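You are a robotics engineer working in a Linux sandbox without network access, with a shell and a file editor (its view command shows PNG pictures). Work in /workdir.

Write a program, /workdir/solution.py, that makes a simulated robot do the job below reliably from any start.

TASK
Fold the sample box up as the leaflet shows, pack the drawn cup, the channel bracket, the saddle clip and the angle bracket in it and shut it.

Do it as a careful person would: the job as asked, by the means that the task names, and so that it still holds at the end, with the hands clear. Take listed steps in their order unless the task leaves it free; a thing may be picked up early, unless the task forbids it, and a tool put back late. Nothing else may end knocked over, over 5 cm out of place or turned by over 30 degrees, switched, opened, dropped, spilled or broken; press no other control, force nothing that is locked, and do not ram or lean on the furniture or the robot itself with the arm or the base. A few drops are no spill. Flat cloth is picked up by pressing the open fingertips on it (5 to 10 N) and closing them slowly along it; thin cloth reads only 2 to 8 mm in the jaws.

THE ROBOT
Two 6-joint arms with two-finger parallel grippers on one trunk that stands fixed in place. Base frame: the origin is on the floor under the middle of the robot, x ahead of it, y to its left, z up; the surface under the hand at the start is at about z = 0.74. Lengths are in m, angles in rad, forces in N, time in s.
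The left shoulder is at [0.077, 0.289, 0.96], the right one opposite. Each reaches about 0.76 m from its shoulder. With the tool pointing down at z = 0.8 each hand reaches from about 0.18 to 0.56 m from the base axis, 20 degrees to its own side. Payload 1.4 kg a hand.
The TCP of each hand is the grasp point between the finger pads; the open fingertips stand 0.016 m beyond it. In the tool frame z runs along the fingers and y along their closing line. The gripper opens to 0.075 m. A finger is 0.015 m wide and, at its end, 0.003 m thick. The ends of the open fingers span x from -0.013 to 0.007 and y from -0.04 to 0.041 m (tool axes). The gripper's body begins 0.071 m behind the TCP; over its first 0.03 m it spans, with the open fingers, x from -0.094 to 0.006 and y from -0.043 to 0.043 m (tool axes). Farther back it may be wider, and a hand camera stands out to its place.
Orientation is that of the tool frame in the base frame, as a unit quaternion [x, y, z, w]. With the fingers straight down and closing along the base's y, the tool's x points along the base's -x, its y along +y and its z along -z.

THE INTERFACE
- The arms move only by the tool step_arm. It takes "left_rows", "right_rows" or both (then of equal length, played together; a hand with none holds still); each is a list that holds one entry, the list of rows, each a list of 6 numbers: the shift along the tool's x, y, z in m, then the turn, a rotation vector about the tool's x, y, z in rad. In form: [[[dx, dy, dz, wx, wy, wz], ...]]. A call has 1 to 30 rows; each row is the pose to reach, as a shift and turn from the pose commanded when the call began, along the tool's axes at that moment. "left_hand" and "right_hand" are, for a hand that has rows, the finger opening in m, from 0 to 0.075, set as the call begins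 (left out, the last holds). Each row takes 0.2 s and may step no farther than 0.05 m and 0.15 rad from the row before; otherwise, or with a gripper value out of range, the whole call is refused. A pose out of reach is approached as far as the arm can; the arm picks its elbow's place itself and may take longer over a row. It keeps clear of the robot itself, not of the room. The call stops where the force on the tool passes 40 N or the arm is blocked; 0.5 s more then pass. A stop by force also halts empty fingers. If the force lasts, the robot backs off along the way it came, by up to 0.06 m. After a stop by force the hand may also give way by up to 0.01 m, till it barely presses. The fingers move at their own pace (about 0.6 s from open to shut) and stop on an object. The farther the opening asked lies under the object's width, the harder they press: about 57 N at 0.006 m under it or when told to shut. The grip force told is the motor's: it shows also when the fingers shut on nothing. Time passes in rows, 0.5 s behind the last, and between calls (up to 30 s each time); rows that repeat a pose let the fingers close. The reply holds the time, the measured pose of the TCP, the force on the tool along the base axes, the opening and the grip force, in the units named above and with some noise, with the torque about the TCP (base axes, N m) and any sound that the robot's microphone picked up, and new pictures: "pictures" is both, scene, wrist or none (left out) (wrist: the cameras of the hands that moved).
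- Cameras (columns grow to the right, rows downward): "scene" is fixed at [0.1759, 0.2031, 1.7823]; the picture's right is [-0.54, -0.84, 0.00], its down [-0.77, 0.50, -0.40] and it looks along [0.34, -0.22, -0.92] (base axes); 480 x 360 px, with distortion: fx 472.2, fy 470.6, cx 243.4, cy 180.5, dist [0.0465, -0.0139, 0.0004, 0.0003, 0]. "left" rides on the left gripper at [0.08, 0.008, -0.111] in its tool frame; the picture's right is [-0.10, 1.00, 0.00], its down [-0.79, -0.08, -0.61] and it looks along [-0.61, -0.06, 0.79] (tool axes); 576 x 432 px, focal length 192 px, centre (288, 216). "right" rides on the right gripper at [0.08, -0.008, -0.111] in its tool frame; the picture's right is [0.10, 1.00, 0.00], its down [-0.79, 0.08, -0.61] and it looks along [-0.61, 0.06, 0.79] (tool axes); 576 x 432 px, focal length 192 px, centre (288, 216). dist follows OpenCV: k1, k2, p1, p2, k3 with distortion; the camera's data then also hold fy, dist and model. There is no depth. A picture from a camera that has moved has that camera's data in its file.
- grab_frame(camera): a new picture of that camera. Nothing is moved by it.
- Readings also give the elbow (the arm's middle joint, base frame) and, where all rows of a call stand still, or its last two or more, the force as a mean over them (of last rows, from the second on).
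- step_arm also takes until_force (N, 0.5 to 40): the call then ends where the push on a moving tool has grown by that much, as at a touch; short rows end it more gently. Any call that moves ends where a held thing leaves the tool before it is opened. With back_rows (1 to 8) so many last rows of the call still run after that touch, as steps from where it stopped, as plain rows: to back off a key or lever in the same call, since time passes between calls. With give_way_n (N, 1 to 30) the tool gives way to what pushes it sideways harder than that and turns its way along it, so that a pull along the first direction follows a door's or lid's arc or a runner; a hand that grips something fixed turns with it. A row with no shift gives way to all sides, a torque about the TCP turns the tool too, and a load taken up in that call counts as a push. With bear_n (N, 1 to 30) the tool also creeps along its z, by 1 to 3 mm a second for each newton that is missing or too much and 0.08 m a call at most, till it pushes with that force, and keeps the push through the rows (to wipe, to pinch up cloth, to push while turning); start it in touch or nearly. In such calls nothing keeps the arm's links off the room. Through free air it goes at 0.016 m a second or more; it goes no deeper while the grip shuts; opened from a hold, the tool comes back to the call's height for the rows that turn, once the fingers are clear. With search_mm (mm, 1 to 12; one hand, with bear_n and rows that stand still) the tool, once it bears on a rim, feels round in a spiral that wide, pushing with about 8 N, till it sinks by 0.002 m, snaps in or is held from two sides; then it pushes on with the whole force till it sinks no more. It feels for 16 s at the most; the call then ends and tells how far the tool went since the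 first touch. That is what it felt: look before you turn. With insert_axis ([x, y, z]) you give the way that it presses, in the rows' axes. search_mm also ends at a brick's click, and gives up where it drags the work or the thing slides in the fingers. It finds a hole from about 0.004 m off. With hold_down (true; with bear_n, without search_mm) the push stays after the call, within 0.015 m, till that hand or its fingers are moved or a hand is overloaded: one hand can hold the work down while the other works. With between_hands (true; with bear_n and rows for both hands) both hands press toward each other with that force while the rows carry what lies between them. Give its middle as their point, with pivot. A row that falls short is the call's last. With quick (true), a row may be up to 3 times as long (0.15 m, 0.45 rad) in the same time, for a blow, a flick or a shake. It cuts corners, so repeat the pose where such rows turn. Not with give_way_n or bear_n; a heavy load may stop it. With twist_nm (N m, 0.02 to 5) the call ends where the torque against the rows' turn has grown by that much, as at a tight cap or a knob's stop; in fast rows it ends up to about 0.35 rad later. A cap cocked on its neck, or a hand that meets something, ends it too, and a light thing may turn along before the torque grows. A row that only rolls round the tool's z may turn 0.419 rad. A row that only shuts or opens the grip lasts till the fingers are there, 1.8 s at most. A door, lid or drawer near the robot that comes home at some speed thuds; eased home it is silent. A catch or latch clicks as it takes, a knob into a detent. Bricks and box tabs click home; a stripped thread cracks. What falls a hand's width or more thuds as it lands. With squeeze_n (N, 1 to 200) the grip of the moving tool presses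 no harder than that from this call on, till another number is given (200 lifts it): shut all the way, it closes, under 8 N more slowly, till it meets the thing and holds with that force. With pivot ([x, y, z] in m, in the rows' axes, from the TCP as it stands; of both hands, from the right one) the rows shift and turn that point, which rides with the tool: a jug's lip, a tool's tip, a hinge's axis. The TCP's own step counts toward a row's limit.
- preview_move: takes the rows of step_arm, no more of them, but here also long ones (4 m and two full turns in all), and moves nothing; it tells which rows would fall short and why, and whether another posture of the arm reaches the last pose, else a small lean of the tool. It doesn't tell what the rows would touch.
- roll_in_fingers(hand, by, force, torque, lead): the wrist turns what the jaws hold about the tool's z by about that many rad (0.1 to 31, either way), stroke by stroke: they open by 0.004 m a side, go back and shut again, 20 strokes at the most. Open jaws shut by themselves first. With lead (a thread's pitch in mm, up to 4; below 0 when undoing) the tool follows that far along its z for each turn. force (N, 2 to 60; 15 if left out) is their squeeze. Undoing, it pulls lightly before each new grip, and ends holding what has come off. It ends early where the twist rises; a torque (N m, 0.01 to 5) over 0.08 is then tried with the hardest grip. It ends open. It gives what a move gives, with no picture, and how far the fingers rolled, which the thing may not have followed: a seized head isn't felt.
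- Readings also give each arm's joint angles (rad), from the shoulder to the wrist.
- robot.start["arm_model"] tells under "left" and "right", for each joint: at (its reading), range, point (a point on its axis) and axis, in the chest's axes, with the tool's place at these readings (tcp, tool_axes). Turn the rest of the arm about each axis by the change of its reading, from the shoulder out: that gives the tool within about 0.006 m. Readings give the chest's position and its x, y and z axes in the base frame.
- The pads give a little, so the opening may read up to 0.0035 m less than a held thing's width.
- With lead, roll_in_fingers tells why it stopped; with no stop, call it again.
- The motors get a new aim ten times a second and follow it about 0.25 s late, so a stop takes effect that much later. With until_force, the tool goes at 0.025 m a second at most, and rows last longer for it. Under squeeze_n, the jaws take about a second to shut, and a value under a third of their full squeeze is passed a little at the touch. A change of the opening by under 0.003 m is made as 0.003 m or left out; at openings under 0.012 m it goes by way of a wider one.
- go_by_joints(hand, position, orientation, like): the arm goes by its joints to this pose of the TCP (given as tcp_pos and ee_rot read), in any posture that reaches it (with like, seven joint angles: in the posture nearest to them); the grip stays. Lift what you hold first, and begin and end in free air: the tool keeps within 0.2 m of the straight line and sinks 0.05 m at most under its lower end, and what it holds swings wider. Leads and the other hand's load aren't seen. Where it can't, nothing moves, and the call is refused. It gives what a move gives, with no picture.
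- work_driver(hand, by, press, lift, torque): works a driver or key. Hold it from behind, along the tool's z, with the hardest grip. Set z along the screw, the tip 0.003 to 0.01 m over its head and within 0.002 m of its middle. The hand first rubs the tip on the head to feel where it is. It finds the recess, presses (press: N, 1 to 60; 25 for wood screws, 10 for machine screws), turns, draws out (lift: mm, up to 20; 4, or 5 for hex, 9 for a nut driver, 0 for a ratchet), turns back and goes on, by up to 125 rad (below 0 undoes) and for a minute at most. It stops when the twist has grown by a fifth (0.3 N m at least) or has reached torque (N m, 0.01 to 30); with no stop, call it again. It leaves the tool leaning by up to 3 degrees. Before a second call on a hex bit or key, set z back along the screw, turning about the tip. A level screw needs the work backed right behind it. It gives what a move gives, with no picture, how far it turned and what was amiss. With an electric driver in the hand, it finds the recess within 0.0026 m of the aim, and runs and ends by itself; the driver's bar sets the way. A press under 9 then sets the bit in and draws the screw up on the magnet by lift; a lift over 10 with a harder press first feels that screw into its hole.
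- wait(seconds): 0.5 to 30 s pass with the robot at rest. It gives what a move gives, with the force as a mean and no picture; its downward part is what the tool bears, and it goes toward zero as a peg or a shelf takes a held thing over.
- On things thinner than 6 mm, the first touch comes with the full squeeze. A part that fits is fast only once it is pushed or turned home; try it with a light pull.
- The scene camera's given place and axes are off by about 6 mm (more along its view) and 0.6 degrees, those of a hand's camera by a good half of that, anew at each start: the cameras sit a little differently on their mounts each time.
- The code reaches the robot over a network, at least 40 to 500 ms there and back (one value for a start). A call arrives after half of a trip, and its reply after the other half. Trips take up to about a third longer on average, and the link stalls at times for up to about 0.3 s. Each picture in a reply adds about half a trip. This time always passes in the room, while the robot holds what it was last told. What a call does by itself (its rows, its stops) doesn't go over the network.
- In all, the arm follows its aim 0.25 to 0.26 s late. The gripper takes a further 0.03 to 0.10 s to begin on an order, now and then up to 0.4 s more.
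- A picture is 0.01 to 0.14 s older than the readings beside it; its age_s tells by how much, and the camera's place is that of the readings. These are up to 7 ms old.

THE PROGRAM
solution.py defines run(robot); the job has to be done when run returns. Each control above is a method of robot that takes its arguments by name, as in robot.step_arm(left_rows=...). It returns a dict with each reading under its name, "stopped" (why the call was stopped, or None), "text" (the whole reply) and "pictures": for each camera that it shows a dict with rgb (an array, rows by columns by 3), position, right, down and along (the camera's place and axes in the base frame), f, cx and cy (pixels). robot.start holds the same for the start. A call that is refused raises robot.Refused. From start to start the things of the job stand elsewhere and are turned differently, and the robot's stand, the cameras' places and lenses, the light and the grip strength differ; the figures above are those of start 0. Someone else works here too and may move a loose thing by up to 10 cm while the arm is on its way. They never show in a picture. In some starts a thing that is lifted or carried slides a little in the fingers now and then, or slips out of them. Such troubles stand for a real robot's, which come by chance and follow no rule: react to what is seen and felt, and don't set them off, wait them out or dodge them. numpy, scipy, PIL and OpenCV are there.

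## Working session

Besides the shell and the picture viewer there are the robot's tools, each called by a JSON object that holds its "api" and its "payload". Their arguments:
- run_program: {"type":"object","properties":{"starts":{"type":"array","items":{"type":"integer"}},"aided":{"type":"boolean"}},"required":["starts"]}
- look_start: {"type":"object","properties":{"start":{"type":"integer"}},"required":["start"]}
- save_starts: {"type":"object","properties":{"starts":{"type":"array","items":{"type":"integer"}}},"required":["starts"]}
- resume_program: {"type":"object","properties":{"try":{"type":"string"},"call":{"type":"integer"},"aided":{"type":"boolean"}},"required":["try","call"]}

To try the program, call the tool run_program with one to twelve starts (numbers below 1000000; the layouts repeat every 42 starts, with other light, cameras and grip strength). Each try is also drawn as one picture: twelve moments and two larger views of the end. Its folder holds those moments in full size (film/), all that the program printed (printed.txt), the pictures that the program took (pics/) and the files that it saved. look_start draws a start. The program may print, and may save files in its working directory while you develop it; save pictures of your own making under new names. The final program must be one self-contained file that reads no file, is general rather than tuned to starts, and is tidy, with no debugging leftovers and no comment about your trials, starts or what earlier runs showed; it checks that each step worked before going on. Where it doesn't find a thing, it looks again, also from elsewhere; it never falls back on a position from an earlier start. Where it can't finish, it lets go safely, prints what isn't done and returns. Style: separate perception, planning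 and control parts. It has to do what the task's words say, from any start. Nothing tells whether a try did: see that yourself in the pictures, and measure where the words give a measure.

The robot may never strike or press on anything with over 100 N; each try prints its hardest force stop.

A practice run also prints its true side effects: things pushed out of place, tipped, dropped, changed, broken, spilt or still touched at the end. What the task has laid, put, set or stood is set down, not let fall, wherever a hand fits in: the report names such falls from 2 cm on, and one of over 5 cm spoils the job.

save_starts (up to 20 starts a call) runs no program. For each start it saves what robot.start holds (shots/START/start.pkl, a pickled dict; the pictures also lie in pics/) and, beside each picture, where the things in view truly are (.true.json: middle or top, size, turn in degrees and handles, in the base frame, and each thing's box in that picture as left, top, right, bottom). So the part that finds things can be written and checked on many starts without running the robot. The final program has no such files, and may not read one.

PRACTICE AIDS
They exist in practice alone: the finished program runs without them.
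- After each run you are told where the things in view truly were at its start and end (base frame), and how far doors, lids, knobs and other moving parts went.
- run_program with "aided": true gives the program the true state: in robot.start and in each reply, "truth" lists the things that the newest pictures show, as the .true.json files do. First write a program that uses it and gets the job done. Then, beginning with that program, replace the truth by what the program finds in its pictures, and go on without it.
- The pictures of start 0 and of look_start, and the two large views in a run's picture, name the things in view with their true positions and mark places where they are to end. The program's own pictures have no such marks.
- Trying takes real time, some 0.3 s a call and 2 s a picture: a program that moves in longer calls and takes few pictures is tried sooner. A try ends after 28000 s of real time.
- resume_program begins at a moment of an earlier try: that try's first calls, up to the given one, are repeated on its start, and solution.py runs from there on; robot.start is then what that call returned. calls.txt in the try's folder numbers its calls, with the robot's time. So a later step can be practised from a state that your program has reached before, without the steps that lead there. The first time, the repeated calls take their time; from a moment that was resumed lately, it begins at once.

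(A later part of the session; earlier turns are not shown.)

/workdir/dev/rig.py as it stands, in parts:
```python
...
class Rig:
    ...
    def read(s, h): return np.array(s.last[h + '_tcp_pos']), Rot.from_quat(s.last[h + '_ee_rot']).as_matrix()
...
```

{"api": "run_program", "payload": {"starts": [752533], "aided": true}}

```text
start 752533: the program ran to its end; ended at 267 s after 138 calls; force stops 0; side effects: none; picture: runs/073_start752533/film.png
truly, at the start (base frame, m): sample box middle [0.457, 0.129, 0.741], turned 160.0 degrees; drawn cup middle [0.448, -0.347, 0.749], turned 71.0 degrees; sample box inside top [0.457, 0.128, 0.743], turned 160.0 degrees; channel bracket middle [0.316, -0.353, 0.749], turned -85.0 degrees; saddle clip middle [0.285, 0.274, 0.749], turned 44.0 degrees; angle bracket middle [0.283, 0.378, 0.749], turned -16.0 degrees; sample box right lid wing middle [0.288, -0.035, 0.741], turned to 0.0 degrees (shut 90.0, open 0.0); sample box lid middle [0.385, -0.067, 0.741], turned to 0.0 degrees (shut 90.0, open 0.0); sample box lid flap middle [0.351, -0.158, 0.741], turned to 0.0 degrees (shut 90.0, open 0.0); sample box right side middle [0.352, 0.168, 0.741], turned to 0.0 degrees (shut 90.0, open 0.0); sample box right back ear middle [0.315, 0.068, 0.741], turned to 0.0 degrees (shut 90.0, open 0.0); sample box back wall middle [0.42, 0.029, 0.741], turned to -0.0 degrees (shut 90.0, open 0.0); sample box right front ear middle [0.389, 0.269, 0.741], turned to -0.0 degrees (shut 90.0, open 0.0); sample box left lid wing middle [0.479, -0.105, 0.741], turned to 0.0 degrees (shut 90.0, open 0.0); sample box front wall middle [0.494, 0.23, 0.741], turned to -0.0 degrees (shut 90.0, open 0.0); sample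 box wall top middle [0.504, 0.257, 0.741], turned to -0.0 degrees (shut 90.0, open 0.0)
truly, at the end (base frame, m): sample box middle [0.457, 0.129, 0.741], turned 160.0 degrees; drawn cup middle [0.448, -0.347, 0.749], turned 71.0 degrees; sample box inside top [0.457, 0.128, 0.743], turned 160.0 degrees; channel bracket middle [0.316, -0.353, 0.749], turned -85.0 degrees; saddle clip middle [0.285, 0.274, 0.749], turned 44.0 degrees; angle bracket middle [0.283, 0.378, 0.749], turned -16.0 degrees; sample box right front ear middle [0.389, 0.269, 0.741], turned to -0.0 degrees (shut 90.0, open 0.0); sample box lid flap middle [0.351, -0.158, 0.741], turned to 0.0 degrees (shut 90.0, open 0.0); sample box right side middle [0.352, 0.168, 0.741], turned to 0.0 degrees (shut 90.0, open 0.0); sample box inner wall middle [0.514, 0.284, 0.741], turned to -0.0 degrees (shut 90.0, open 0.0); sample box wall top middle [0.504, 0.257, 0.741], turned to -0.0 degrees (shut 90.0, open 0.0); sample box front wall middle [0.494, 0.23, 0.741], turned to -0.0 degrees (shut 90.0, open 0.0); sample box left lid wing middle [0.479, -0.105, 0.741], turned to 0.0 degrees (shut 90.0, open 0.0); sample box right back ear middle [0.315, 0.068, 0.741], turned to 0.0 degrees (shut 90.0, open 0.0); sample box lid middle [0.385, -0.067, 0.741], turned to 0.0 degrees (shut 90.0, open 0.0); sample box right lid wing middle [0.288, -0.035, 0.741], turned to 0.0 degrees (shut 90.0, open 0.0)
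truly, parts that move: sample box right lid wing turns from 90 (shut) to 0 (open) degrees: 0 at the start, 0 to 0 on the way, 0 at the end; sample box lid turns from 90 (shut) to 0 (open) degrees: 0 at the start, 0 to 0 on the way, 0 at the end; sample box lid flap turns from 90 (shut) to 0 (open) degrees: 0 at the start, 0 to 0 on the way, 0 at the end; sample box right side turns from 90 (shut) to 0 (open) degrees: 0 at the start, 0 to 0 on the way, 0 at the end; sample box right back ear turns from 90 (shut) to 0 (open) degrees: 0 at the start, 0 to 0 on the way, 0 at the end; sample box back wall turns from 90 (shut) to 0 (open) degrees: -0 at the start, -0 to -0 on the way, -0 at the end; sample box right front ear turns from 90 (shut) to 0 (open) degrees: -0 at the start, -0 to -0 on the way, -0 at the end; sample box left lid wing turns from 90 (shut) to 0 (open) degrees: 0 at the start, 0 to 0 on the way, 0 at the end
Trying to find the blank and the parts: the blank is not seen well enough
```

```bash
cd /workdir; grep survey runs/073_start752533/notes.txt; cat src/s*.py > solution.py; cp solution.py tmp/final_v2.py; python3 -c "exec(open('/workdir/solution.py').read())"; md5sum solution.py; grep -c "truth\|pickle\|open(" solution.py
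```

```text
[138 t266] survey mirror -1 at 467,117,-22 edge 0.2 leaflet 0.628 cha 0.87 302,-359 (4mm 2d) sad 0.84 300,266 (3mm 0d) dra 0.76 441,-358 (3mm -1d) ang 0.74 296,371 (7mm -1d)
1bc19fdde242ccab218279f6e273b276  solution.py
2
```

{"api": "run_program", "payload": {"starts": [388874,254808,540197,223847,103233,195206,854621,853953,616414,178550,186201,233331], "aided": false}}

```text
start 388874: the program ran to its end; ended at 1742 s after 1073 calls; force stops 0; side effects: none; picture: runs/074_start388874/film.png
truly, at the start (base frame, m): sample box middle [0.434, 0.054, 0.741], turned 171.0 degrees; drawn cup middle [0.435, -0.354, 0.749], turned -94.0 degrees; sample box inside top [0.433, 0.052, 0.743], turned 171.0 degrees; channel bracket middle [0.349, -0.304, 0.749], turned 85.0 degrees; saddle clip middle [0.645, 0.353, 0.749], turned -63.0 degrees; angle bracket middle [0.382, 0.367, 0.749], turned -158.0 degrees; sample box right lid wing middle [0.301, -0.14, 0.741], turned to 0.0 degrees (shut 90.0, open 0.0); sample box right back ear middle [0.307, -0.034, 0.741], turned to 0.0 degrees (shut 90.0, open 0.0); sample box lid middle [0.402, -0.153, 0.741], turned to -0.0 degrees (shut 90.0, open 0.0); sample box back wall middle [0.417, -0.052, 0.741], turned to -0.0 degrees (shut 90.0, open 0.0); sample box lid flap middle [0.387, -0.249, 0.741], turned to 0.0 degrees (shut 90.0, open 0.0); sample box left lid wing middle [0.502, -0.171, 0.741], turned to 0.0 degrees (shut 90.0, open 0.0); sample box right side middle [0.323, 0.071, 0.741], turned to -0.0 degrees (shut 90.0, open 0.0); sample box left back ear middle [0.528, -0.068, 0.741], turned to 0.0 degrees (shut 90.0, open 0.0); sample box right front ear middle [0.339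, 0.177, 0.741], turned to -0.0 degrees (shut 90.0, open 0.0); sample box inner wall middle [0.459, 0.217, 0.741], turned to -0.0 degrees (shut 90.0, open 0.0)
truly, at the end (base frame, m): sample box middle [0.386, 0.017, 0.741], turned 179.0 degrees; sample box inside top [0.386, 0.015, 0.743], turned 179.0 degrees; sample box wall top middle [0.388, 0.095, 0.792], turned to 92.8 degrees (shut 90.0, open 0.0); sample box front wall middle [0.388, 0.098, 0.767], turned to 89.5 degrees (shut 90.0, open 0.0); sample box inner wall middle [0.388, 0.091, 0.767], turned to 86.4 degrees (shut 90.0, open 0.0); sample box lid flap middle [0.387, 0.087, 0.768], turned to 86.0 degrees (shut 90.0, open 0.0); sample box right back ear middle [0.327, -0.06, 0.767], turned to 90.0 degrees (shut 90.0, open 0.0); sample box back wall middle [0.385, -0.066, 0.767], turned to 87.6 degrees (shut 90.0, open 0.0); sample box right side middle [0.299, 0.018, 0.767], turned to 89.6 degrees (shut 90.0, open 0.0); sample box right lid wing middle [0.304, 0.014, 0.771], turned to 90.3 degrees (shut 90.0, open 0.0); sample box lid middle [0.386, 0.01, 0.791], turned to 93.7 degrees (shut 90.0, open 0.0)
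truly, parts that move: sample box right lid wing turns from 90 (shut) to 0 (open) degrees: 0 at the start, 0 to 167.3 on the way, 90.3 at the end; sample box right back ear turns from 90 (shut) to 0 (open) degrees: 0 at the start, -28.6 to 161.4 on the way, 90 at the end; sample box lid turns from 90 (shut) to 0 (open) degrees: -0 at the start, -1.3 to 93.7 on the way, 93.7 at the end; sample box back wall turns from 90 (shut) to 0 (open) degrees: -0 at the start, -1.4 to 90.5 on the way, 87.6 at the end; sample box lid flap turns from 90 (shut) to 0 (open) degrees: 0 at the start, 0 to 113.2 on the way, 86 at the end; sample box left lid wing turns from 90 (shut) to 0 (open) degrees: 0 at the start, 0 to 166.6 on the way, 95.7 at the end; sample box right side turns from 90 (shut) to 0 (open) degrees: -0 at the start, -0 to 147.1 on the way, 89.6 at the end; sample box left back ear turns from 90 (shut) to 0 (open) degrees: 0 at the start, -35.1 to 154.4 on the way, 90.1 at the end
Trying to fold up the sides: stopped in row 4 (left hand): the arm was blocked (hand on something outside); the commanded pose is now the measured one
The box is folded, packed and shut.

start 254808: the program ran to its end; ended at 1923 s after 1179 calls; force stops 1, the hardest at 40 N; side effects: none; picture: runs/074_start254808/film.png
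truly, at the start (base frame, m): sample box middle [0.496, 0.001, 0.741], turned 16.0 degrees; drawn cup middle [0.636, -0.213, 0.749], turned 117.0 degrees; sample box inside top [0.495, 0.003, 0.743], turned 16.0 degrees; channel bracket middle [0.4, -0.229, 0.749], turned 73.0 degrees; saddle clip middle [0.639, 0.246, 0.749], turned 90.0 degrees; angle bracket middle [0.651, 0.328, 0.749], turned -11.0 degrees; sample box left side middle [0.388, -0.029, 0.741], turned to 0.0 degrees (shut 90.0, open 0.0); sample box left front ear middle [0.418, -0.133, 0.741], turned to -0.0 degrees (shut 90.0, open 0.0); sample box left back ear middle [0.359, 0.073, 0.741], turned to 0.0 degrees (shut 90.0, open 0.0); sample box front wall middle [0.525, -0.102, 0.741], turned to -0.0 degrees (shut 90.0, open 0.0); sample box wall top middle [0.533, -0.13, 0.741], turned to -0.0 degrees (shut 90.0, open 0.0); sample box inner wall middle [0.541, -0.157, 0.741], turned to -0.0 degrees (shut 90.0, open 0.0); sample box back wall middle [0.466, 0.104, 0.741], turned to -0.0 degrees (shut 90.0, open 0.0); sample box lid flap middle [0.412, 0.296, 0.741], turned to 0.0 degrees (shut 90.0, open 0.0); sample box left lid wing middle [0.34, 0.178, 0.741], turned to 0.0 degrees (shut 90.0, open 0.0); sample box right side middle [0.604, 0.032, 0.741], turned to 0.0 degrees (shut 90.0, open 0.0)
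truly, at the end (base frame, m): sample box middle [0.391, -0.02, 0.741], turned 0.0 degrees; channel bracket middle [0.362, -0.042, 0.752], turned 118.0 degrees; sample box wall top middle [0.391, -0.098, 0.792], turned to 93.3 degrees (shut 90.0, open 0.0); sample box front wall middle [0.391, -0.102, 0.767], turned to 89.5 degrees (shut 90.0, open 0.0); sample box inner wall middle [0.391, -0.094, 0.767], turned to 85.9 degrees (shut 90.0, open 0.0); sample box lid flap middle [0.391, -0.09, 0.769], turned to 86.4 degrees (shut 90.0, open 0.0); sample box left back ear middle [0.334, 0.059, 0.767], turned to 90.0 degrees (shut 90.0, open 0.0); sample box back wall middle [0.392, 0.063, 0.767], turned to 87.6 degrees (shut 90.0, open 0.0); sample box left side middle [0.305, -0.019, 0.767], turned to 89.7 degrees (shut 90.0, open 0.0); sample box left lid wing middle [0.309, -0.015, 0.771], turned to 89.8 degrees (shut 90.0, open 0.0); sample box lid middle [0.391, -0.013, 0.791], turned to 93.4 degrees (shut 90.0, open 0.0)
truly, parts that move: sample box left side turns from 90 (shut) to 0 (open) degrees: 0 at the start, 0 to 147.6 on the way, 89.7 at the end; sample box left front ear turns from 90 (shut) to 0 (open) degrees: -0 at the start, -30.7 to 152.1 on the way, 89.6 at the end; sample box left back ear turns from 90 (shut) to 0 (open) degrees: 0 at the start, -30.6 to 162.1 on the way, 90 at the end; sample box front wall turns from 90 (shut) to 0 (open) degrees: -0 at the start, -0.2 to 90.6 on the way, 89.5 at the end; sample box wall top turns from 90 (shut) to 0 (open) degrees: -0 at the start, -0.6 to 98.2 on the way, 93.3 at the end; sample box inner wall turns from 90 (shut) to 0 (open) degrees: -0 at the start, -0 to 110.3 on the way, 85.9 at the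 end; sample box back wall turns from 90 (shut) to 0 (open) degrees: -0 at the start, -0.8 to 90.5 on the way, 87.6 at the end; sample box lid flap turns from 90 (shut) to 0 (open) degrees: 0 at the start, 0 to 115.9 on the way, 86.4 at the end
Trying to fold the wings and the flap: the far wing does not stay up
Trying to fold the wings and the flap: stopped in row 4 (left hand): the force on the tool passed its limit at 40 N (the readings are from after the stop); the commanded pose is now the measured one
The box is folded, packed and shut.

start 540197: the program ran to its end; ended at 1683 s after 967 calls; force stops 1, the hardest at 40 N; side effects: none; picture: runs/074_start540197/film.png
truly, at the start (base frame, m): sample box middle [0.423, -0.028, 0.741], turned 17.0 degrees; drawn cup middle [0.629, -0.231, 0.749], turned 15.0 degrees; sample box inside top [0.422, -0.027, 0.743], turned 17.0 degrees; channel bracket middle [0.297, -0.25, 0.749], turned 129.0 degrees; saddle clip middle [0.333, 0.362, 0.749], turned 144.0 degrees; angle bracket middle [0.523, 0.283, 0.749], turned 63.0 degrees; sample box lid middle [0.361, 0.172, 0.741], turned to 0.0 degrees (shut 90.0, open 0.0); sample box left lid wing middle [0.263, 0.145, 0.741], turned to 0.0 degrees (shut 90.0, open 0.0); sample box back wall middle [0.391, 0.074, 0.741], turned to -0.0 degrees (shut 90.0, open 0.0); sample box lid flap middle [0.333, 0.265, 0.741], turned to 0.0 degrees (shut 90.0, open 0.0); sample box right lid wing middle [0.458, 0.205, 0.741], turned to 0.0 degrees (shut 90.0, open 0.0); sample box left back ear middle [0.284, 0.041, 0.741], turned to 0.0 degrees (shut 90.0, open 0.0); sample box left side middle [0.316, -0.061, 0.741], turned to 0.0 degrees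 (shut 90.0, open 0.0); sample box right back ear middle [0.499, 0.106, 0.741], turned to 0.0 degrees (shut 90.0, open 0.0); sample box left front ear middle [0.347, -0.164, 0.741], turned to -0.0 degrees (shut 90.0, open 0.0); sample box right side middle [0.53, 0.004, 0.741], turned to 0.0 degrees (shut 90.0, open 0.0)
truly, at the end (base frame, m): sample box middle [0.384, -0.023, 0.741], turned -1.0 degrees; channel bracket middle [0.351, -0.044, 0.752], turned 131.0 degrees; sample box wall top middle [0.383, -0.102, 0.792], turned to 93.7 degrees (shut 90.0, open 0.0); sample box front wall middle [0.383, -0.105, 0.767], turned to 89.5 degrees (shut 90.0, open 0.0); sample box inner wall middle [0.383, -0.098, 0.767], turned to 85.5 degrees (shut 90.0, open 0.0); sample box lid flap middle [0.383, -0.094, 0.767], turned to 85.8 degrees (shut 90.0, open 0.0); sample box left back ear middle [0.327, 0.056, 0.767], turned to 90.0 degrees (shut 90.0, open 0.0); sample box back wall middle [0.385, 0.059, 0.767], turned to 87.7 degrees (shut 90.0, open 0.0); sample box left side middle [0.297, -0.022, 0.767], turned to 89.7 degrees (shut 90.0, open 0.0); sample box left lid wing middle [0.302, -0.018, 0.77], turned to 90.8 degrees (shut 90.0, open 0.0); sample box lid middle [0.384, -0.016, 0.79], turned to 94.0 degrees (shut 90.0, open 0.0)
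truly, parts that move: sample box lid turns from 90 (shut) to 0 (open) degrees: 0 at the start, -3.9 to 94 on the way, 94 at the end; sample box left lid wing turns from 90 (shut) to 0 (open) degrees: 0 at the start, 0 to 166.3 on the way, 90.8 at the end; sample box back wall turns from 90 (shut) to 0 (open) degrees: -0 at the start, -1.1 to 90.6 on the way, 87.7 at the end; sample box lid flap turns from 90 (shut) to 0 (open) degrees: 0 at the start, 0 to 112.1 on the way, 85.8 at the end; sample box right lid wing turns from 90 (shut) to 0 (open) degrees: 0 at the start, 0 to 167.7 on the way, 97.3 at the end; sample box left back ear turns from 90 (shut) to 0 (open) degrees: 0 at the start, -38.5 to 162 on the way, 90 at the end; sample box left side turns from 90 (shut) to 0 (open) degrees: 0 at the start, 0 to 149.5 on the way, 89.7 at the end; sample box right back ear turns from 90 (shut) to 0 (open) degrees: 0 at the start, -29.3 to 160.5 on the way, 89.6 at the end
Trying to turn in the front ears: stopped in row 3 (left hand): the force on the tool passed its limit at 40 N (the readings are from after the stop); the commanded pose is now the measured one
The box is folded, packed and shut.

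start 223847: the program ran to its end; ended at 1564 s after 935 calls; force stops 0; side effects: none; picture: runs/074_start223847/film.png
truly, at the start (base frame, m): sample box middle [0.361, -0.089, 0.741], turned -29.0 degrees; drawn cup middle [0.27, -0.332, 0.749], turned 32.0 degrees; sample box inside top [0.362, -0.088, 0.743], turned -29.0 degrees; channel bracket middle [0.346, -0.363, 0.749], turned 66.0 degrees; saddle clip middle [0.295, 0.214, 0.749], turned 134.0 degrees; angle bracket middle [0.513, 0.366, 0.749], turned -10.0 degrees; sample box front wall middle [0.309, -0.183, 0.741], turned to -0.0 degrees (shut 90.0, open 0.0); sample box wall top middle [0.295, -0.208, 0.741], turned to -0.0 degrees (shut 90.0, open 0.0); sample box inner wall middle [0.281, -0.233, 0.741], turned to -0.0 degrees (shut 90.0, open 0.0); sample box left front ear middle [0.211, -0.129, 0.741], turned to -0.0 degrees (shut 90.0, open 0.0); sample box left side middle [0.263, -0.035, 0.741], turned to 0.0 degrees (shut 90.0, open 0.0); sample box right front ear middle [0.407, -0.237, 0.741], turned to -0.0 degrees (shut 90.0, open 0.0); sample box right side middle [0.459, -0.143, 0.741], turned to 0.0 degrees (shut 90.0, open 0.0); sample box back wall middle [0.413, 0.005, 0.741], turned to -0.0 degrees (shut 90.0, open 0.0); sample box left back ear middle [0.315, 0.059, 0.741], turned to 0.0 degrees (shut 90.0, open 0.0); sample box right back ear middle [0.511, -0.05, 0.741], turned to 0.0 degrees (shut 90.0, open 0.0)
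truly, at the end (base frame, m): sample box middle [0.391, -0.027, 0.741], turned -1.0 degrees; channel bracket middle [0.357, -0.047, 0.752], turned 126.0 degrees; sample box wall top middle [0.389, -0.105, 0.792], turned to 94.2 degrees (shut 90.0, open 0.0); sample box front wall middle [0.389, -0.109, 0.767], turned to 89.5 degrees (shut 90.0, open 0.0); sample box inner wall middle [0.389, -0.102, 0.767], turned to 85.0 degrees (shut 90.0, open 0.0); sample box lid flap middle [0.389, -0.097, 0.769], turned to 86.5 degrees (shut 90.0, open 0.0); sample box left back ear middle [0.335, 0.053, 0.767], turned to 90.0 degrees (shut 90.0, open 0.0); sample box back wall middle [0.393, 0.056, 0.767], turned to 87.6 degrees (shut 90.0, open 0.0); sample box left side middle [0.304, -0.025, 0.767], turned to 89.7 degrees (shut 90.0, open 0.0); sample box left lid wing middle [0.309, -0.021, 0.772], turned to 90.6 degrees (shut 90.0, open 0.0); sample box lid middle [0.391, -0.02, 0.791], turned to 93.2 degrees (shut 90.0, open 0.0)
truly, parts that move: sample box front wall turns from 90 (shut) to 0 (open) degrees: -0 at the start, -0.2 to 90.5 on the way, 89.5 at the end; sample box wall top turns from 90 (shut) to 0 (open) degrees: -0 at the start, -0.2 to 98.3 on the way, 94.2 at the end; sample box inner wall turns from 90 (shut) to 0 (open) degrees: -0 at the start, -0 to 108.3 on the way, 85 at the end; sample box left front ear turns from 90 (shut) to 0 (open) degrees: -0 at the start, -28.1 to 152.2 on the way, 89.6 at the end; sample box left side turns from 90 (shut) to 0 (open) degrees: 0 at the start, 0 to 146.9 on the way, 89.7 at the end; sample box right front ear turns from 90 (shut) to 0 (open) degrees: -0 at the start, -70 to 150.4 on the way, 89.6 at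 the end; sample box right side turns from 90 (shut) to 0 (open) degrees: 0 at the start, 0 to 158.5 on the way, 89.9 at the end; sample box back wall turns from 90 (shut) to 0 (open) degrees: -0 at the start, -1.4 to 90.6 on the way, 87.6 at the end
Trying to fold up the sides: stopped in row 1 (right hand): the arm was blocked; the commanded pose is now the measured one
The box is folded, packed and shut.

start 103233: the program ran to its end; ended at 1436 s after 872 calls; force stops 0; side effects: none; picture: runs/074_start103233/film.png
truly, at the start (base frame, m): sample box middle [0.459, -0.145, 0.741], turned 18.0 degrees; drawn cup middle [0.393, -0.402, 0.749], turned 148.0 degrees; sample box inside top [0.458, -0.143, 0.743], turned 18.0 degrees; channel bracket middle [0.569, -0.451, 0.749], turned -54.0 degrees; saddle clip middle [0.505, 0.201, 0.749], turned -12.0 degrees; angle bracket middle [0.617, 0.173, 0.749], turned 112.0 degrees; sample box left side middle [0.352, -0.18, 0.741], turned to 0.0 degrees (shut 90.0, open 0.0); sample box left back ear middle [0.319, -0.078, 0.741], turned to 0.0 degrees (shut 90.0, open 0.0); sample box left front ear middle [0.385, -0.282, 0.741], turned to -0.0 degrees (shut 90.0, open 0.0); sample box back wall middle [0.425, -0.043, 0.741], turned to -0.0 degrees (shut 90.0, open 0.0); sample box left lid wing middle [0.296, 0.026, 0.741], turned to 0.0 degrees (shut 90.0, open 0.0); sample box lid flap middle [0.364, 0.147, 0.741], turned to 0.0 degrees (shut 90.0, open 0.0); sample box front wall middle [0.492, -0.247, 0.741], turned to -0.0 degrees (shut 90.0, open 0.0); sample box wall top middle [0.501, -0.274, 0.741], turned to -0.0 degrees (shut 90.0, open 0.0); sample box inner wall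 middle [0.51, -0.301, 0.741], turned to -0.0 degrees (shut 90.0, open 0.0); sample box lid middle [0.394, 0.054, 0.741], turned to -0.0 degrees (shut 90.0, open 0.0)
truly, at the end (base frame, m): sample box middle [0.372, -0.012, 0.741], turned 2.0 degrees; channel bracket middle [0.334, -0.036, 0.752], turned -53.0 degrees; sample box wall top middle [0.374, -0.091, 0.792], turned to 93.7 degrees (shut 90.0, open 0.0); sample box front wall middle [0.374, -0.094, 0.767], turned to 89.5 degrees (shut 90.0, open 0.0); sample box inner wall middle [0.374, -0.087, 0.767], turned to 85.4 degrees (shut 90.0, open 0.0); sample box lid flap middle [0.374, -0.082, 0.767], turned to 85.8 degrees (shut 90.0, open 0.0); sample box left back ear middle [0.311, 0.064, 0.767], turned to 90.0 degrees (shut 90.0, open 0.0); sample box back wall middle [0.369, 0.07, 0.767], turned to 87.7 degrees (shut 90.0, open 0.0); sample box left side middle [0.285, -0.015, 0.767], turned to 90.1 degrees (shut 90.0, open 0.0); sample box left lid wing middle [0.29, -0.011, 0.771], turned to 90.4 degrees (shut 90.0, open 0.0); sample box lid middle [0.372, -0.005, 0.79], turned to 93.9 degrees (shut 90.0, open 0.0)
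truly, parts that move: sample box left side turns from 90 (shut) to 0 (open) degrees: 0 at the start, 0 to 157.6 on the way, 90.1 at the end; sample box left back ear turns from 90 (shut) to 0 (open) degrees: 0 at the start, -66.4 to 163.1 on the way, 90 at the end; sample box left front ear turns from 90 (shut) to 0 (open) degrees: -0 at the start, -66.5 to 152.2 on the way, 89.6 at the end; sample box back wall turns from 90 (shut) to 0 (open) degrees: -0 at the start, -1.3 to 90.5 on the way, 87.7 at the end; sample box left lid wing turns from 90 (shut) to 0 (open) degrees: 0 at the start, 0 to 169.3 on the way, 90.4 at the end; sample box lid flap turns from 90 (shut) to 0 (open) degrees: 0 at the start, 0 to 115.5 on the way, 85.8 at the end; sample box front wall turns from 90 (shut) to 0 (open) degrees: -0 at the start, -0.2 to 90.7 on the way, 89.5 at the end; sample box wall top turns from 90 (shut) to 0 (open) degrees: -0 at the start, -0.4 to 98.1 on the way, 93.7 at the end
The box is folded, packed and shut.

start 195206: the program ran to its end; ended at 1835 s after 1023 calls; force stops 0; side effects: none; picture: runs/074_start195206/film.png
truly, at the start (base frame, m): sample box middle [0.415, -0.06, 0.741], turned -11.0 degrees; drawn cup middle [0.51, -0.342, 0.749], turned 135.0 degrees; sample box inside top [0.415, -0.058, 0.743], turned -11.0 degrees; channel bracket middle [0.398, -0.374, 0.749], turned 103.0 degrees; saddle clip middle [0.282, 0.209, 0.749], turned 178.0 degrees; angle bracket middle [0.347, 0.314, 0.749], turned 163.0 degrees; sample box left back ear middle [0.325, 0.067, 0.741], turned to 0.0 degrees (shut 90.0, open 0.0); sample box left side middle [0.305, -0.038, 0.741], turned to 0.0 degrees (shut 90.0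, open 0.0); sample box left lid wing middle [0.356, 0.168, 0.741], turned to 0.0 degrees (shut 90.0, open 0.0); sample box back wall middle [0.435, 0.046, 0.741], turned to -0.0 degrees (shut 90.0, open 0.0); sample box lid middle [0.455, 0.146, 0.741], turned to 0.0 degrees (shut 90.0, open 0.0); sample box left front ear middle [0.284, -0.144, 0.741], turned to -0.0 degrees (shut 90.0, open 0.0); sample box front wall middle [0.394, -0.165, 0.741], turned to -0.0 degrees (shut 90.0, open 0.0); sample box lid flap middle [0.473, 0.241, 0.741], turned to 0.0 degrees (shut 90.0, open 0.0); sample box inner wall middle [0.384, -0.221, 0.741], turned to -0.0 degrees (shut 90.0, open 0.0); sample box right back ear middle [0.545, 0.024, 0.741], turned to 0.0 degrees (shut 90.0, open 0.0)
truly, at the end (base frame, m): sample box middle [0.388, -0.037, 0.741], turned -1.0 degrees; channel bracket middle [0.353, -0.055, 0.752], turned 148.0 degrees; sample box wall top middle [0.388, -0.115, 0.792], turned to 92.9 degrees (shut 90.0, open 0.0); sample box front wall middle [0.387, -0.119, 0.767], turned to 89.5 degrees (shut 90.0, open 0.0); sample box inner wall middle [0.388, -0.112, 0.767], turned to 86.3 degrees (shut 90.0, open 0.0); sample box lid flap middle [0.388, -0.107, 0.768], turned to 86.0 degrees (shut 90.0, open 0.0); sample box left back ear middle [0.331, 0.042, 0.767], turned to 90.0 degrees (shut 90.0, open 0.0); sample box back wall middle [0.389, 0.046, 0.767], turned to 87.7 degrees (shut 90.0, open 0.0); sample box left side middle [0.302, -0.036, 0.767], turned to 89.6 degrees (shut 90.0, open 0.0); sample box left lid wing middle [0.306, -0.032, 0.771], turned to 90.3 degrees (shut 90.0, open 0.0); sample box lid middle [0.388, -0.03, 0.791], turned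 to 93.8 degrees (shut 90.0, open 0.0)
truly, parts that move: sample box left back ear turns from 90 (shut) to 0 (open) degrees: 0 at the start, -34.9 to 161.5 on the way, 90 at the end; sample box left side turns from 90 (shut) to 0 (open) degrees: 0 at the start, 0 to 148.6 on the way, 89.6 at the end; sample box left lid wing turns from 90 (shut) to 0 (open) degrees: 0 at the start, 0 to 168.1 on the way, 90.3 at the end; sample box back wall turns from 90 (shut) to 0 (open) degrees: -0 at the start, -1.4 to 90.6 on the way, 87.7 at the end; sample box lid turns from 90 (shut) to 0 (open) degrees: 0 at the start, -1.3 to 93.8 on the way, 93.8 at the end; sample box left front ear turns from 90 (shut) to 0 (open) degrees: -0 at the start, -35 to 152.3 on the way, 89.6 at the end; sample box front wall turns from 90 (shut) to 0 (open) degrees: -0 at the start, -0.2 to 90.5 on the way, 89.5 at the end; sample box lid flap turns from 90 (shut) to 0 (open) degrees: 0 at the start, 0 to 113.4 on the way, 86 at the end
The box is folded, packed and shut.

start 854621: the program ran to its end; ended at 1834 s after 953 calls; force stops 0; side effects: none; picture: runs/074_start854621/film.png
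truly, at the start (base frame, m): sample box middle [0.493, 0.017, 0.741], turned 22.0 degrees; drawn cup middle [0.411, -0.24, 0.749], turned 23.0 degrees; sample box inside top [0.493, 0.018, 0.743], turned 22.0 degrees; channel bracket middle [0.323, -0.149, 0.749], turned 93.0 degrees; saddle clip middle [0.591, 0.312, 0.749], turned 106.0 degrees; angle bracket middle [0.422, 0.409, 0.749], turned 14.0 degrees; sample box left lid wing middle [0.319, 0.176, 0.741], turned to 0.0 degrees (shut 90.0, open 0.0); sample box lid flap middle [0.378, 0.301, 0.741], turned to 0.0 degrees (shut 90.0, open 0.0); sample box lid middle [0.415, 0.211, 0.741], turned to 0.0 degrees (shut 90.0, open 0.0); sample box left side middle [0.389, -0.025, 0.741], turned to 0.0 degrees (shut 90.0, open 0.0); sample box left back ear middle [0.349, 0.074, 0.741], turned to 0.0 degrees (shut 90.0, open 0.0); sample box back wall middle [0.453, 0.116, 0.741], turned to -0.0 degrees (shut 90.0, open 0.0); sample box left front ear middle [0.43, -0.125, 0.741], turned to -0.0 degrees (shut 90.0, open 0.0); sample box right lid wing middle [0.508, 0.252, 0.741], turned to 0.0 degrees (shut 90.0, open 0.0); sample box right back ear middle [0.557, 0.158, 0.741], turned to 0.0 degrees (shut 90.0, open 0.0); sample box front wall middle [0.533, -0.083, 0.741], turned to -0.0 degrees (shut 90.0, open 0.0)
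truly, at the end (base frame, m): sample box middle [0.379, -0.022, 0.741], turned 0.0 degrees; channel bracket middle [0.345, -0.05, 0.752], turned 122.0 degrees; sample box wall top middle [0.38, -0.101, 0.792], turned to 93.8 degrees (shut 90.0, open 0.0); sample box front wall middle [0.38, -0.104, 0.767], turned to 89.5 degrees (shut 90.0, open 0.0); sample box inner wall middle [0.38, -0.097, 0.767], turned to 85.4 degrees (shut 90.0, open 0.0); sample box lid flap middle [0.379, -0.092, 0.768], turned to 86.1 degrees (shut 90.0, open 0.0); sample box left back ear middle [0.32, 0.056, 0.767], turned to 90.0 degrees (shut 90.0, open 0.0); sample box back wall middle [0.378, 0.061, 0.767], turned to 87.6 degrees (shut 90.0, open 0.0); sample box left side middle [0.293, -0.023, 0.767], turned to 90.1 degrees (shut 90.0, open 0.0); sample box left lid wing middle [0.297, -0.018, 0.771], turned to 90.6 degrees (shut 90.0, open 0.0); sample box lid middle [0.379, -0.015, 0.791], turned to 93.6 degrees (shut 90.0, open 0.0)
truly, parts that move: sample box left lid wing turns from 90 (shut) to 0 (open) degrees: 0 at the start, 0 to 168.1 on the way, 90.6 at the end; sample box lid flap turns from 90 (shut) to 0 (open) degrees: 0 at the start, 0 to 113.4 on the way, 86.1 at the end; sample box lid turns from 90 (shut) to 0 (open) degrees: 0 at the start, -1.3 to 93.6 on the way, 93.6 at the end; sample box left side turns from 90 (shut) to 0 (open) degrees: 0 at the start, 0 to 155.1 on the way, 90.1 at the end; sample box left back ear turns from 90 (shut) to 0 (open) degrees: 0 at the start, -58.3 to 162.4 on the way, 90 at the end; sample box back wall turns from 90 (shut) to 0 (open) degrees: -0 at the start, -1.2 to 90.6 on the way, 87.6 at the end; sample box left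 front ear turns from 90 (shut) to 0 (open) degrees: -0 at the start, -58.4 to 151.8 on the way, 89.6 at the end; sample box right lid wing turns from 90 (shut) to 0 (open) degrees: 0 at the start, 0 to 171.8 on the way, 101.1 at the end
The box is folded, packed and shut.

start 853953: the program ran to its end; ended at 1497 s after 902 calls; force stops 0; side effects: none; picture: runs/074_start853953/film.png
truly, at the start (base frame, m): sample box middle [0.387, 0.088, 0.741], turned 174.0 degrees; drawn cup middle [0.38, -0.298, 0.749], turned -141.0 degrees; sample box inside top [0.387, 0.087, 0.743], turned 174.0 degrees; channel bracket middle [0.602, -0.085, 0.749], turned -95.0 degrees; saddle clip middle [0.499, 0.486, 0.749], turned -168.0 degrees; angle bracket middle [0.383, 0.388, 0.749], turned -146.0 degrees; sample box wall top middle [0.401, 0.224, 0.741], turned to -0.0 degrees (shut 90.0, open 0.0); sample box inner wall middle [0.404, 0.252, 0.741], turned to -0.0 degrees (shut 90.0, open 0.0); sample box front wall middle [0.398, 0.195, 0.741], turned to -0.0 degrees (shut 90.0, open 0.0); sample box right front ear middle [0.287, 0.207, 0.741], turned to -0.0 degrees (shut 90.0, open 0.0); sample box right side middle [0.276, 0.1, 0.741], turned to -0.0 degrees (shut 90.0, open 0.0); sample box left front ear middle [0.51, 0.184, 0.741], turned to -0.0 degrees (shut 90.0, open 0.0); sample box lid flap middle [0.356, -0.217, 0.741], turned to 0.0 degrees (shut 90.0, open 0.0); sample box left side middle [0.499, 0.077, 0.741], turned to 0.0 degrees (shut 90.0, open 0.0); sample box back wall middle [0.376, -0.018, 0.741], turned to -0.0 degrees (shut 90.0, open 0.0); sample box right back ear middle [0.265, -0.006, 0.741], turned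 to 0.0 degrees (shut 90.0, open 0.0)
truly, at the end (base frame, m): sample box middle [0.384, 0.018, 0.741], turned 179.0 degrees; sample box inside top [0.384, 0.017, 0.743], turned 179.0 degrees; sample box wall top middle [0.385, 0.097, 0.792], turned to 93.0 degrees (shut 90.0, open 0.0); sample box front wall middle [0.385, 0.1, 0.767], turned to 89.5 degrees (shut 90.0, open 0.0); sample box inner wall middle [0.385, 0.093, 0.767], turned to 86.2 degrees (shut 90.0, open 0.0); sample box lid flap middle [0.385, 0.088, 0.769], turned to 86.3 degrees (shut 90.0, open 0.0); sample box back wall middle [0.382, -0.064, 0.767], turned to 87.6 degrees (shut 90.0, open 0.0); sample box right side middle [0.297, 0.02, 0.767], turned to 89.6 degrees (shut 90.0, open 0.0); sample box right lid wing middle [0.302, 0.016, 0.771], turned to 90.3 degrees (shut 90.0, open 0.0); sample box lid middle [0.384, 0.011, 0.791], turned to 93.4 degrees (shut 90.0, open 0.0)
truly, parts that move: sample box wall top turns from 90 (shut) to 0 (open) degrees: -0 at the start, -0.1 to 98.2 on the way, 93 at the end; sample box inner wall turns from 90 (shut) to 0 (open) degrees: -0 at the start, -0 to 109.8 on the way, 86.2 at the end; sample box front wall turns from 90 (shut) to 0 (open) degrees: -0 at the start, -0.2 to 90.8 on the way, 89.5 at the end; sample box right front ear turns from 90 (shut) to 0 (open) degrees: -0 at the start, -38.9 to 152.1 on the way, 89.6 at the end; sample box right side turns from 90 (shut) to 0 (open) degrees: -0 at the start, -0 to 149.5 on the way, 89.6 at the end; sample box left front ear turns from 90 (shut) to 0 (open) degrees: -0 at the start, -23 to 151.5 on the way, 89.6 at the end; sample box lid flap turns from 90 (shut) to 0 (open) degrees: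 0 at the start, 0 to 113.1 on the way, 86.3 at the end; sample box left side turns from 90 (shut) to 0 (open) degrees: 0 at the start, 0 to 144.6 on the way, 89.6 at the end
The box is folded, packed and shut.

start 616414: the program ran to its end; ended at 1546 s after 946 calls; force stops 0; side effects: none; picture: runs/074_start616414/film.png
truly, at the start (base frame, m): sample box middle [0.47, 0.028, 0.741], turned -162.0 degrees; drawn cup middle [0.328, -0.456, 0.749], turned 107.0 degrees; sample box inside top [0.471, 0.026, 0.743], turned -162.0 degrees; channel bracket middle [0.415, -0.379, 0.749], turned -172.0 degrees; saddle clip middle [0.579, 0.282, 0.749], turned -179.0 degrees; angle bracket middle [0.313, 0.25, 0.749], turned -26.0 degrees; sample box right front ear middle [0.331, 0.096, 0.741], turned to -0.0 degrees (shut 90.0, open 0.0); sample box right back ear middle [0.396, -0.108, 0.741], turned to 0.0 degrees (shut 90.0, open 0.0); sample box right side middle [0.363, -0.006, 0.741], turned to 0.0 degrees (shut 90.0, open 0.0); sample box right lid wing middle [0.438, -0.205, 0.741], turned to 0.0 degrees (shut 90.0, open 0.0); sample box front wall middle [0.437, 0.13, 0.741], turned to -0.0 degrees (shut 90.0, open 0.0); sample box wall top middle [0.429, 0.158, 0.741], turned to -0.0 degrees (shut 90.0, open 0.0); sample box inner wall middle [0.42, 0.185, 0.741], turned to -0.0 degrees (shut 90.0, open 0.0); sample box back wall middle [0.503, -0.074, 0.741], turned to -0.0 degrees (shut 90.0, open 0.0); sample box lid middle [0.534, -0.171, 0.741], turned to 0.0 degrees (shut 90.0, open 0.0); sample box lid flap middle [0.564, -0.264, 0.741], turned to 0.0 degrees (shut 90.0, open 0.0)
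truly, at the end (base frame, m): sample box middle [0.364, 0.021, 0.741], turned -179.0 degrees; sample box inside top [0.364, 0.019, 0.743], turned -179.0 degrees; sample box wall top middle [0.363, 0.099, 0.792], turned to 93.8 degrees (shut 90.0, open 0.0); sample box front wall middle [0.363, 0.102, 0.767], turned to 89.5 degrees (shut 90.0, open 0.0); sample box inner wall middle [0.363, 0.095, 0.767], turned to 85.4 degrees (shut 90.0, open 0.0); sample box lid flap middle [0.363, 0.091, 0.765], turned to 85.0 degrees (shut 90.0, open 0.0); sample box back wall middle [0.364, -0.062, 0.767], turned to 87.7 degrees (shut 90.0, open 0.0); sample box right side middle [0.277, 0.02, 0.767], turned to 89.8 degrees (shut 90.0, open 0.0); sample box right lid wing middle [0.282, 0.015, 0.769], turned to 91.4 degrees (shut 90.0, open 0.0); sample box lid middle [0.364, 0.014, 0.789], turned to 94.7 degrees (shut 90.0, open 0.0)
truly, parts that move: sample box right front ear turns from 90 (shut) to 0 (open) degrees: -0 at the start, -32.1 to 152 on the way, 89.6 at the end; sample box right back ear turns from 90 (shut) to 0 (open) degrees: 0 at the start, -32 to 160.1 on the way, 89.7 at the end; sample box right side turns from 90 (shut) to 0 (open) degrees: 0 at the start, 0 to 147.9 on the way, 89.8 at the end; sample box right lid wing turns from 90 (shut) to 0 (open) degrees: 0 at the start, 0 to 170.4 on the way, 91.4 at the end; sample box front wall turns from 90 (shut) to 0 (open) degrees: -0 at the start, -0.2 to 90.7 on the way, 89.5 at the end; sample box wall top turns from 90 (shut) to 0 (open) degrees: -0 at the start, -0.2 to 98.1 on the way, 93.8 at the end; sample box inner wall turns from 90 (shut) to 0 (open) degrees: -0 at the start, -0 to 109.7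 on the way, 85.4 at the end; sample box back wall turns from 90 (shut) to 0 (open) degrees: -0 at the start, -1.4 to 90.5 on the way, 87.7 at the end
Trying to fold the wings and the flap: the finger slips off the edge of the card
The box is folded, packed and shut.

start 178550: the program ran to its end; ended at 1522 s after 931 calls; force stops 0; side effects: none; picture: runs/074_start178550/film.png
truly, at the start (base frame, m): sample box middle [0.418, -0.041, 0.741], turned 167.0 degrees; drawn cup middle [0.557, -0.312, 0.749], turned 65.0 degrees; sample box inside top [0.418, -0.042, 0.743], turned 167.0 degrees; channel bracket middle [0.703, -0.278, 0.749], turned 11.0 degrees; saddle clip middle [0.514, 0.25, 0.749], turned -132.0 degrees; angle bracket middle [0.422, 0.339, 0.749], turned -130.0 degrees; sample box right front ear middle [0.333, 0.089, 0.741], turned to -0.0 degrees (shut 90.0, open 0.0); sample box right side middle [0.309, -0.016, 0.741], turned to 0.0 degrees (shut 90.0, open 0.0); sample box front wall middle [0.442, 0.064, 0.741], turned to -0.0 degrees (shut 90.0, open 0.0); sample box wall top middle [0.448, 0.092, 0.741], turned to -0.0 degrees (shut 90.0, open 0.0); sample box inner wall middle [0.455, 0.12, 0.741], turned to -0.0 degrees (shut 90.0, open 0.0); sample box lid flap middle [0.351, -0.34, 0.741], turned to 0.0 degrees (shut 90.0, open 0.0); sample box right back ear middle [0.286, -0.12, 0.741], turned to 0.0 degrees (shut 90.0, open 0.0); sample box left front ear middle [0.551, 0.039, 0.741], turned to -0.0 degrees (shut 90.0, open 0.0); sample box back wall middle [0.395, -0.145, 0.741], turned to -0.0 degrees (shut 90.0, open 0.0); sample box left side middle [0.528, -0.066, 0.741], turned to 0.0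 degrees (shut 90.0, open 0.0)
truly, at the end (base frame, m): sample box middle [0.382, 0.02, 0.741], turned -180.0 degrees; sample box inside top [0.382, 0.018, 0.743], turned -180.0 degrees; sample box wall top middle [0.382, 0.098, 0.792], turned to 93.5 degrees (shut 90.0, open 0.0); sample box front wall middle [0.382, 0.102, 0.767], turned to 89.5 degrees (shut 90.0, open 0.0); sample box inner wall middle [0.382, 0.094, 0.767], turned to 85.7 degrees (shut 90.0, open 0.0); sample box lid flap middle [0.382, 0.09, 0.77], turned to 86.7 degrees (shut 90.0, open 0.0); sample box right back ear middle [0.324, -0.059, 0.767], turned to 89.9 degrees (shut 90.0, open 0.0); sample box back wall middle [0.382, -0.063, 0.767], turned to 87.6 degrees (shut 90.0, open 0.0); sample box right side middle [0.296, 0.02, 0.767], turned to 89.7 degrees (shut 90.0, open 0.0); sample box right lid wing middle [0.3, 0.016, 0.772], turned to 90.2 degrees (shut 90.0, open 0.0); sample box lid middle [0.382, 0.013, 0.792], turned to 93.0 degrees (shut 90.0, open 0.0)
truly, parts that move: sample box right front ear turns from 90 (shut) to 0 (open) degrees: -0 at the start, -32.8 to 151.8 on the way, 89.6 at the end; sample box right side turns from 90 (shut) to 0 (open) degrees: 0 at the start, 0 to 148 on the way, 89.7 at the end; sample box front wall turns from 90 (shut) to 0 (open) degrees: -0 at the start, -0.2 to 90.6 on the way, 89.5 at the end; sample box wall top turns from 90 (shut) to 0 (open) degrees: -0 at the start, -0.2 to 98.5 on the way, 93.5 at the end; sample box inner wall turns from 90 (shut) to 0 (open) degrees: -0 at the start, -0.3 to 110.5 on the way, 85.7 at the end; sample box lid flap turns from 90 (shut) to 0 (open) degrees: 0 at the start, 0 to 115.8 on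 the way, 86.7 at the end; sample box right back ear turns from 90 (shut) to 0 (open) degrees: 0 at the start, -32.8 to 162.1 on the way, 89.9 at the end; sample box left front ear turns from 90 (shut) to 0 (open) degrees: -0 at the start, -30.5 to 151 on the way, 89.6 at the end
The box is folded, packed and shut.

start 186201: the program ran to its end; ended at 1738 s after 923 calls; force stops 0; side effects: none; picture: runs/074_start186201/film.png
truly, at the start (base frame, m): sample box middle [0.416, -0.036, 0.741], turned 9.0 degrees; drawn cup middle [0.247, -0.015, 0.749], turned -166.0 degrees; sample box inside top [0.416, -0.034, 0.743], turned 9.0 degrees; channel bracket middle [0.419, -0.388, 0.749], turned 82.0 degrees; saddle clip middle [0.335, 0.357, 0.749], turned 29.0 degrees; angle bracket middle [0.482, 0.333, 0.749], turned -163.0 degrees; sample box lid middle [0.382, 0.171, 0.741], turned to 0.0 degrees (shut 90.0, open 0.0); sample box lid flap middle [0.367, 0.267, 0.741], turned to 0.0 degrees (shut 90.0, open 0.0); sample box left lid wing middle [0.282, 0.158, 0.741], turned to 0.0 degrees (shut 90.0, open 0.0); sample box right lid wing middle [0.482, 0.19, 0.741], turned to 0.0 degrees (shut 90.0, open 0.0); sample box back wall middle [0.399, 0.07, 0.741], turned to -0.0 degrees (shut 90.0, open 0.0); sample box left back ear middle [0.288, 0.051, 0.741], turned to 0.0 degrees (shut 90.0, open 0.0); sample box right back ear middle [0.509, 0.087, 0.741], turned to 0.0 degrees (shut 90.0, open 0.0); sample box left side middle [0.305, -0.054, 0.741], turned to 0.0 degrees (shut 90.0, open 0.0); sample box right side middle [0.527, -0.018, 0.741], turned to 0.0 degrees (shut 90.0, open 0.0); sample box left front ear middle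 [0.323, -0.16, 0.741], turned to -0.0 degrees (shut 90.0, open 0.0)
truly, at the end (base frame, m): sample box middle [0.385, -0.03, 0.741], turned -1.0 degrees; channel bracket middle [0.354, -0.053, 0.752], turned 127.0 degrees; sample box wall top middle [0.384, -0.109, 0.792], turned to 94.6 degrees (shut 90.0, open 0.0); sample box front wall middle [0.384, -0.112, 0.767], turned to 89.5 degrees (shut 90.0, open 0.0); sample box inner wall middle [0.384, -0.105, 0.767], turned to 84.6 degrees (shut 90.0, open 0.0); sample box lid flap middle [0.384, -0.101, 0.768], turned to 86.2 degrees (shut 90.0, open 0.0); sample box left back ear middle [0.328, 0.049, 0.767], turned to 90.0 degrees (shut 90.0, open 0.0); sample box back wall middle [0.387, 0.052, 0.767], turned to 87.7 degrees (shut 90.0, open 0.0); sample box left side middle [0.299, -0.029, 0.767], turned to 89.8 degrees (shut 90.0, open 0.0); sample box left lid wing middle [0.303, -0.025, 0.771], turned to 90.6 degrees (shut 90.0, open 0.0); sample box lid middle [0.385, -0.023, 0.791], turned to 93.6 degrees (shut 90.0, open 0.0)
truly, parts that move: sample box lid turns from 90 (shut) to 0 (open) degrees: 0 at the start, -1.4 to 93.6 on the way, 93.6 at the end; sample box lid flap turns from 90 (shut) to 0 (open) degrees: 0 at the start, 0 to 113.2 on the way, 86.2 at the end; sample box left lid wing turns from 90 (shut) to 0 (open) degrees: 0 at the start, 0 to 166.5 on the way, 90.6 at the end; sample box right lid wing turns from 90 (shut) to 0 (open) degrees: 0 at the start, 0 to 170.9 on the way, 98.8 at the end; sample box back wall turns from 90 (shut) to 0 (open) degrees: -0 at the start, -1.4 to 90.6 on the way, 87.7 at the end; sample box left back ear turns from 90 (shut) to 0 (open) degrees: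 0 at the start, -43.2 to 161.3 on the way, 90 at the end; sample box right back ear turns from 90 (shut) to 0 (open) degrees: 0 at the start, -52.2 to 163.3 on the way, 89.8 at the end; sample box left side turns from 90 (shut) to 0 (open) degrees: 0 at the start, 0 to 150.8 on the way, 89.8 at the end
The box is folded, packed and shut.

start 233331: the program ran to its end; ended at 1525 s after 894 calls; force stops 1, the hardest at 40 N; side effects: none; picture: runs/074_start233331/film.png
truly, at the start (base frame, m): sample box middle [0.318, -0.004, 0.741], turned 14.0 degrees; drawn cup middle [0.397, -0.306, 0.749], turned -85.0 degrees; sample box inside top [0.318, -0.002, 0.743], turned 14.0 degrees; channel bracket middle [0.307, -0.263, 0.749], turned -3.0 degrees; saddle clip middle [0.276, 0.425, 0.749], turned 88.0 degrees; angle bracket middle [0.195, 0.457, 0.749], turned 139.0 degrees; sample box left side middle [0.209, -0.031, 0.741], turned to 0.0 degrees (shut 90.0, open 0.0); sample box front wall middle [0.344, -0.108, 0.741], turned to -0.0 degrees (shut 90.0, open 0.0); sample box left front ear middle [0.236, -0.135, 0.741], turned to -0.0 degrees (shut 90.0, open 0.0); sample box wall top middle [0.352, -0.136, 0.741], turned to -0.0 degrees (shut 90.0, open 0.0); sample box inner wall middle [0.359, -0.163, 0.741], turned to -0.0 degrees (shut 90.0, open 0.0); sample box right lid wing middle [0.364, 0.227, 0.741], turned to 0.0 degrees (shut 90.0, open 0.0); sample box lid middle [0.266, 0.199, 0.741], turned to 0.0 degrees (shut 90.0, open 0.0); sample box back wall middle [0.291, 0.1, 0.741], turned to -0.0 degrees (shut 90.0, open 0.0); sample box left back ear middle [0.183, 0.072, 0.741], turned to 0.0 degrees (shut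 90.0, open 0.0); sample box lid flap middle [0.242, 0.294, 0.741], turned to 0.0 degrees (shut 90.0, open 0.0)
truly, at the end (base frame, m): sample box middle [0.383, -0.011, 0.741], turned 2.0 degrees; sample box inside top [0.383, -0.009, 0.743], turned 2.0 degrees; channel bracket middle [0.349, -0.035, 0.752], turned -20.0 degrees; sample box wall top middle [0.386, -0.089, 0.792], turned to 93.7 degrees (shut 90.0, open 0.0); sample box front wall middle [0.386, -0.093, 0.767], turned to 89.5 degrees (shut 90.0, open 0.0); sample box inner wall middle [0.386, -0.085, 0.767], turned to 85.5 degrees (shut 90.0, open 0.0); sample box lid flap middle [0.386, -0.081, 0.767], turned to 85.6 degrees (shut 90.0, open 0.0); sample box left back ear middle [0.322, 0.065, 0.767], turned to 90.0 degrees (shut 90.0, open 0.0); sample box back wall middle [0.38, 0.072, 0.767], turned to 87.7 degrees (shut 90.0, open 0.0); sample box left side middle [0.297, -0.014, 0.767], turned to 89.7 degrees (shut 90.0, open 0.0); sample box left lid wing middle [0.301, -0.01, 0.77], turned to 90.3 degrees (shut 90.0, open 0.0); sample box lid middle [0.383, -0.004, 0.79], turned to 94.1 degrees (shut 90.0, open 0.0)
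truly, parts that move: sample box left side turns from 90 (shut) to 0 (open) degrees: 0 at the start, 0 to 148.8 on the way, 89.7 at the end; sample box front wall turns from 90 (shut) to 0 (open) degrees: -0 at the start, -0.2 to 90.6 on the way, 89.5 at the end; sample box left front ear turns from 90 (shut) to 0 (open) degrees: -0 at the start, -36.2 to 151.7 on the way, 89.6 at the end; sample box wall top turns from 90 (shut) to 0 (open) degrees: -0 at the start, -0.3 to 98.2 on the way, 93.7 at the end; sample box inner wall turns from 90 (shut) to 0 (open) degrees: -0 at the start, -0 to 109.7 on the way, 85.5 at the end; sample box right lid wing turns from 90 (shut) to 0 (open) degrees: 0 at the start, 0 to 170.4 on the way, 99.2 at the end; sample box lid turns from 90 (shut) to 0 (open) degrees: 0 at the start, -1.5 to 94.1 on the way, 94.1 at the end; sample box back wall turns from 90 (shut) to 0 (open) degrees: -0 at the start, -0.7 to 90.6 on the way, 87.7 at the end
Trying to turn in the front ears: stopped in row 2 (left hand): the force on the tool passed its limit at 40 N (the readings are from after the stop); the commanded pose is now the measured one
The box is folded, packed and shut.
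```

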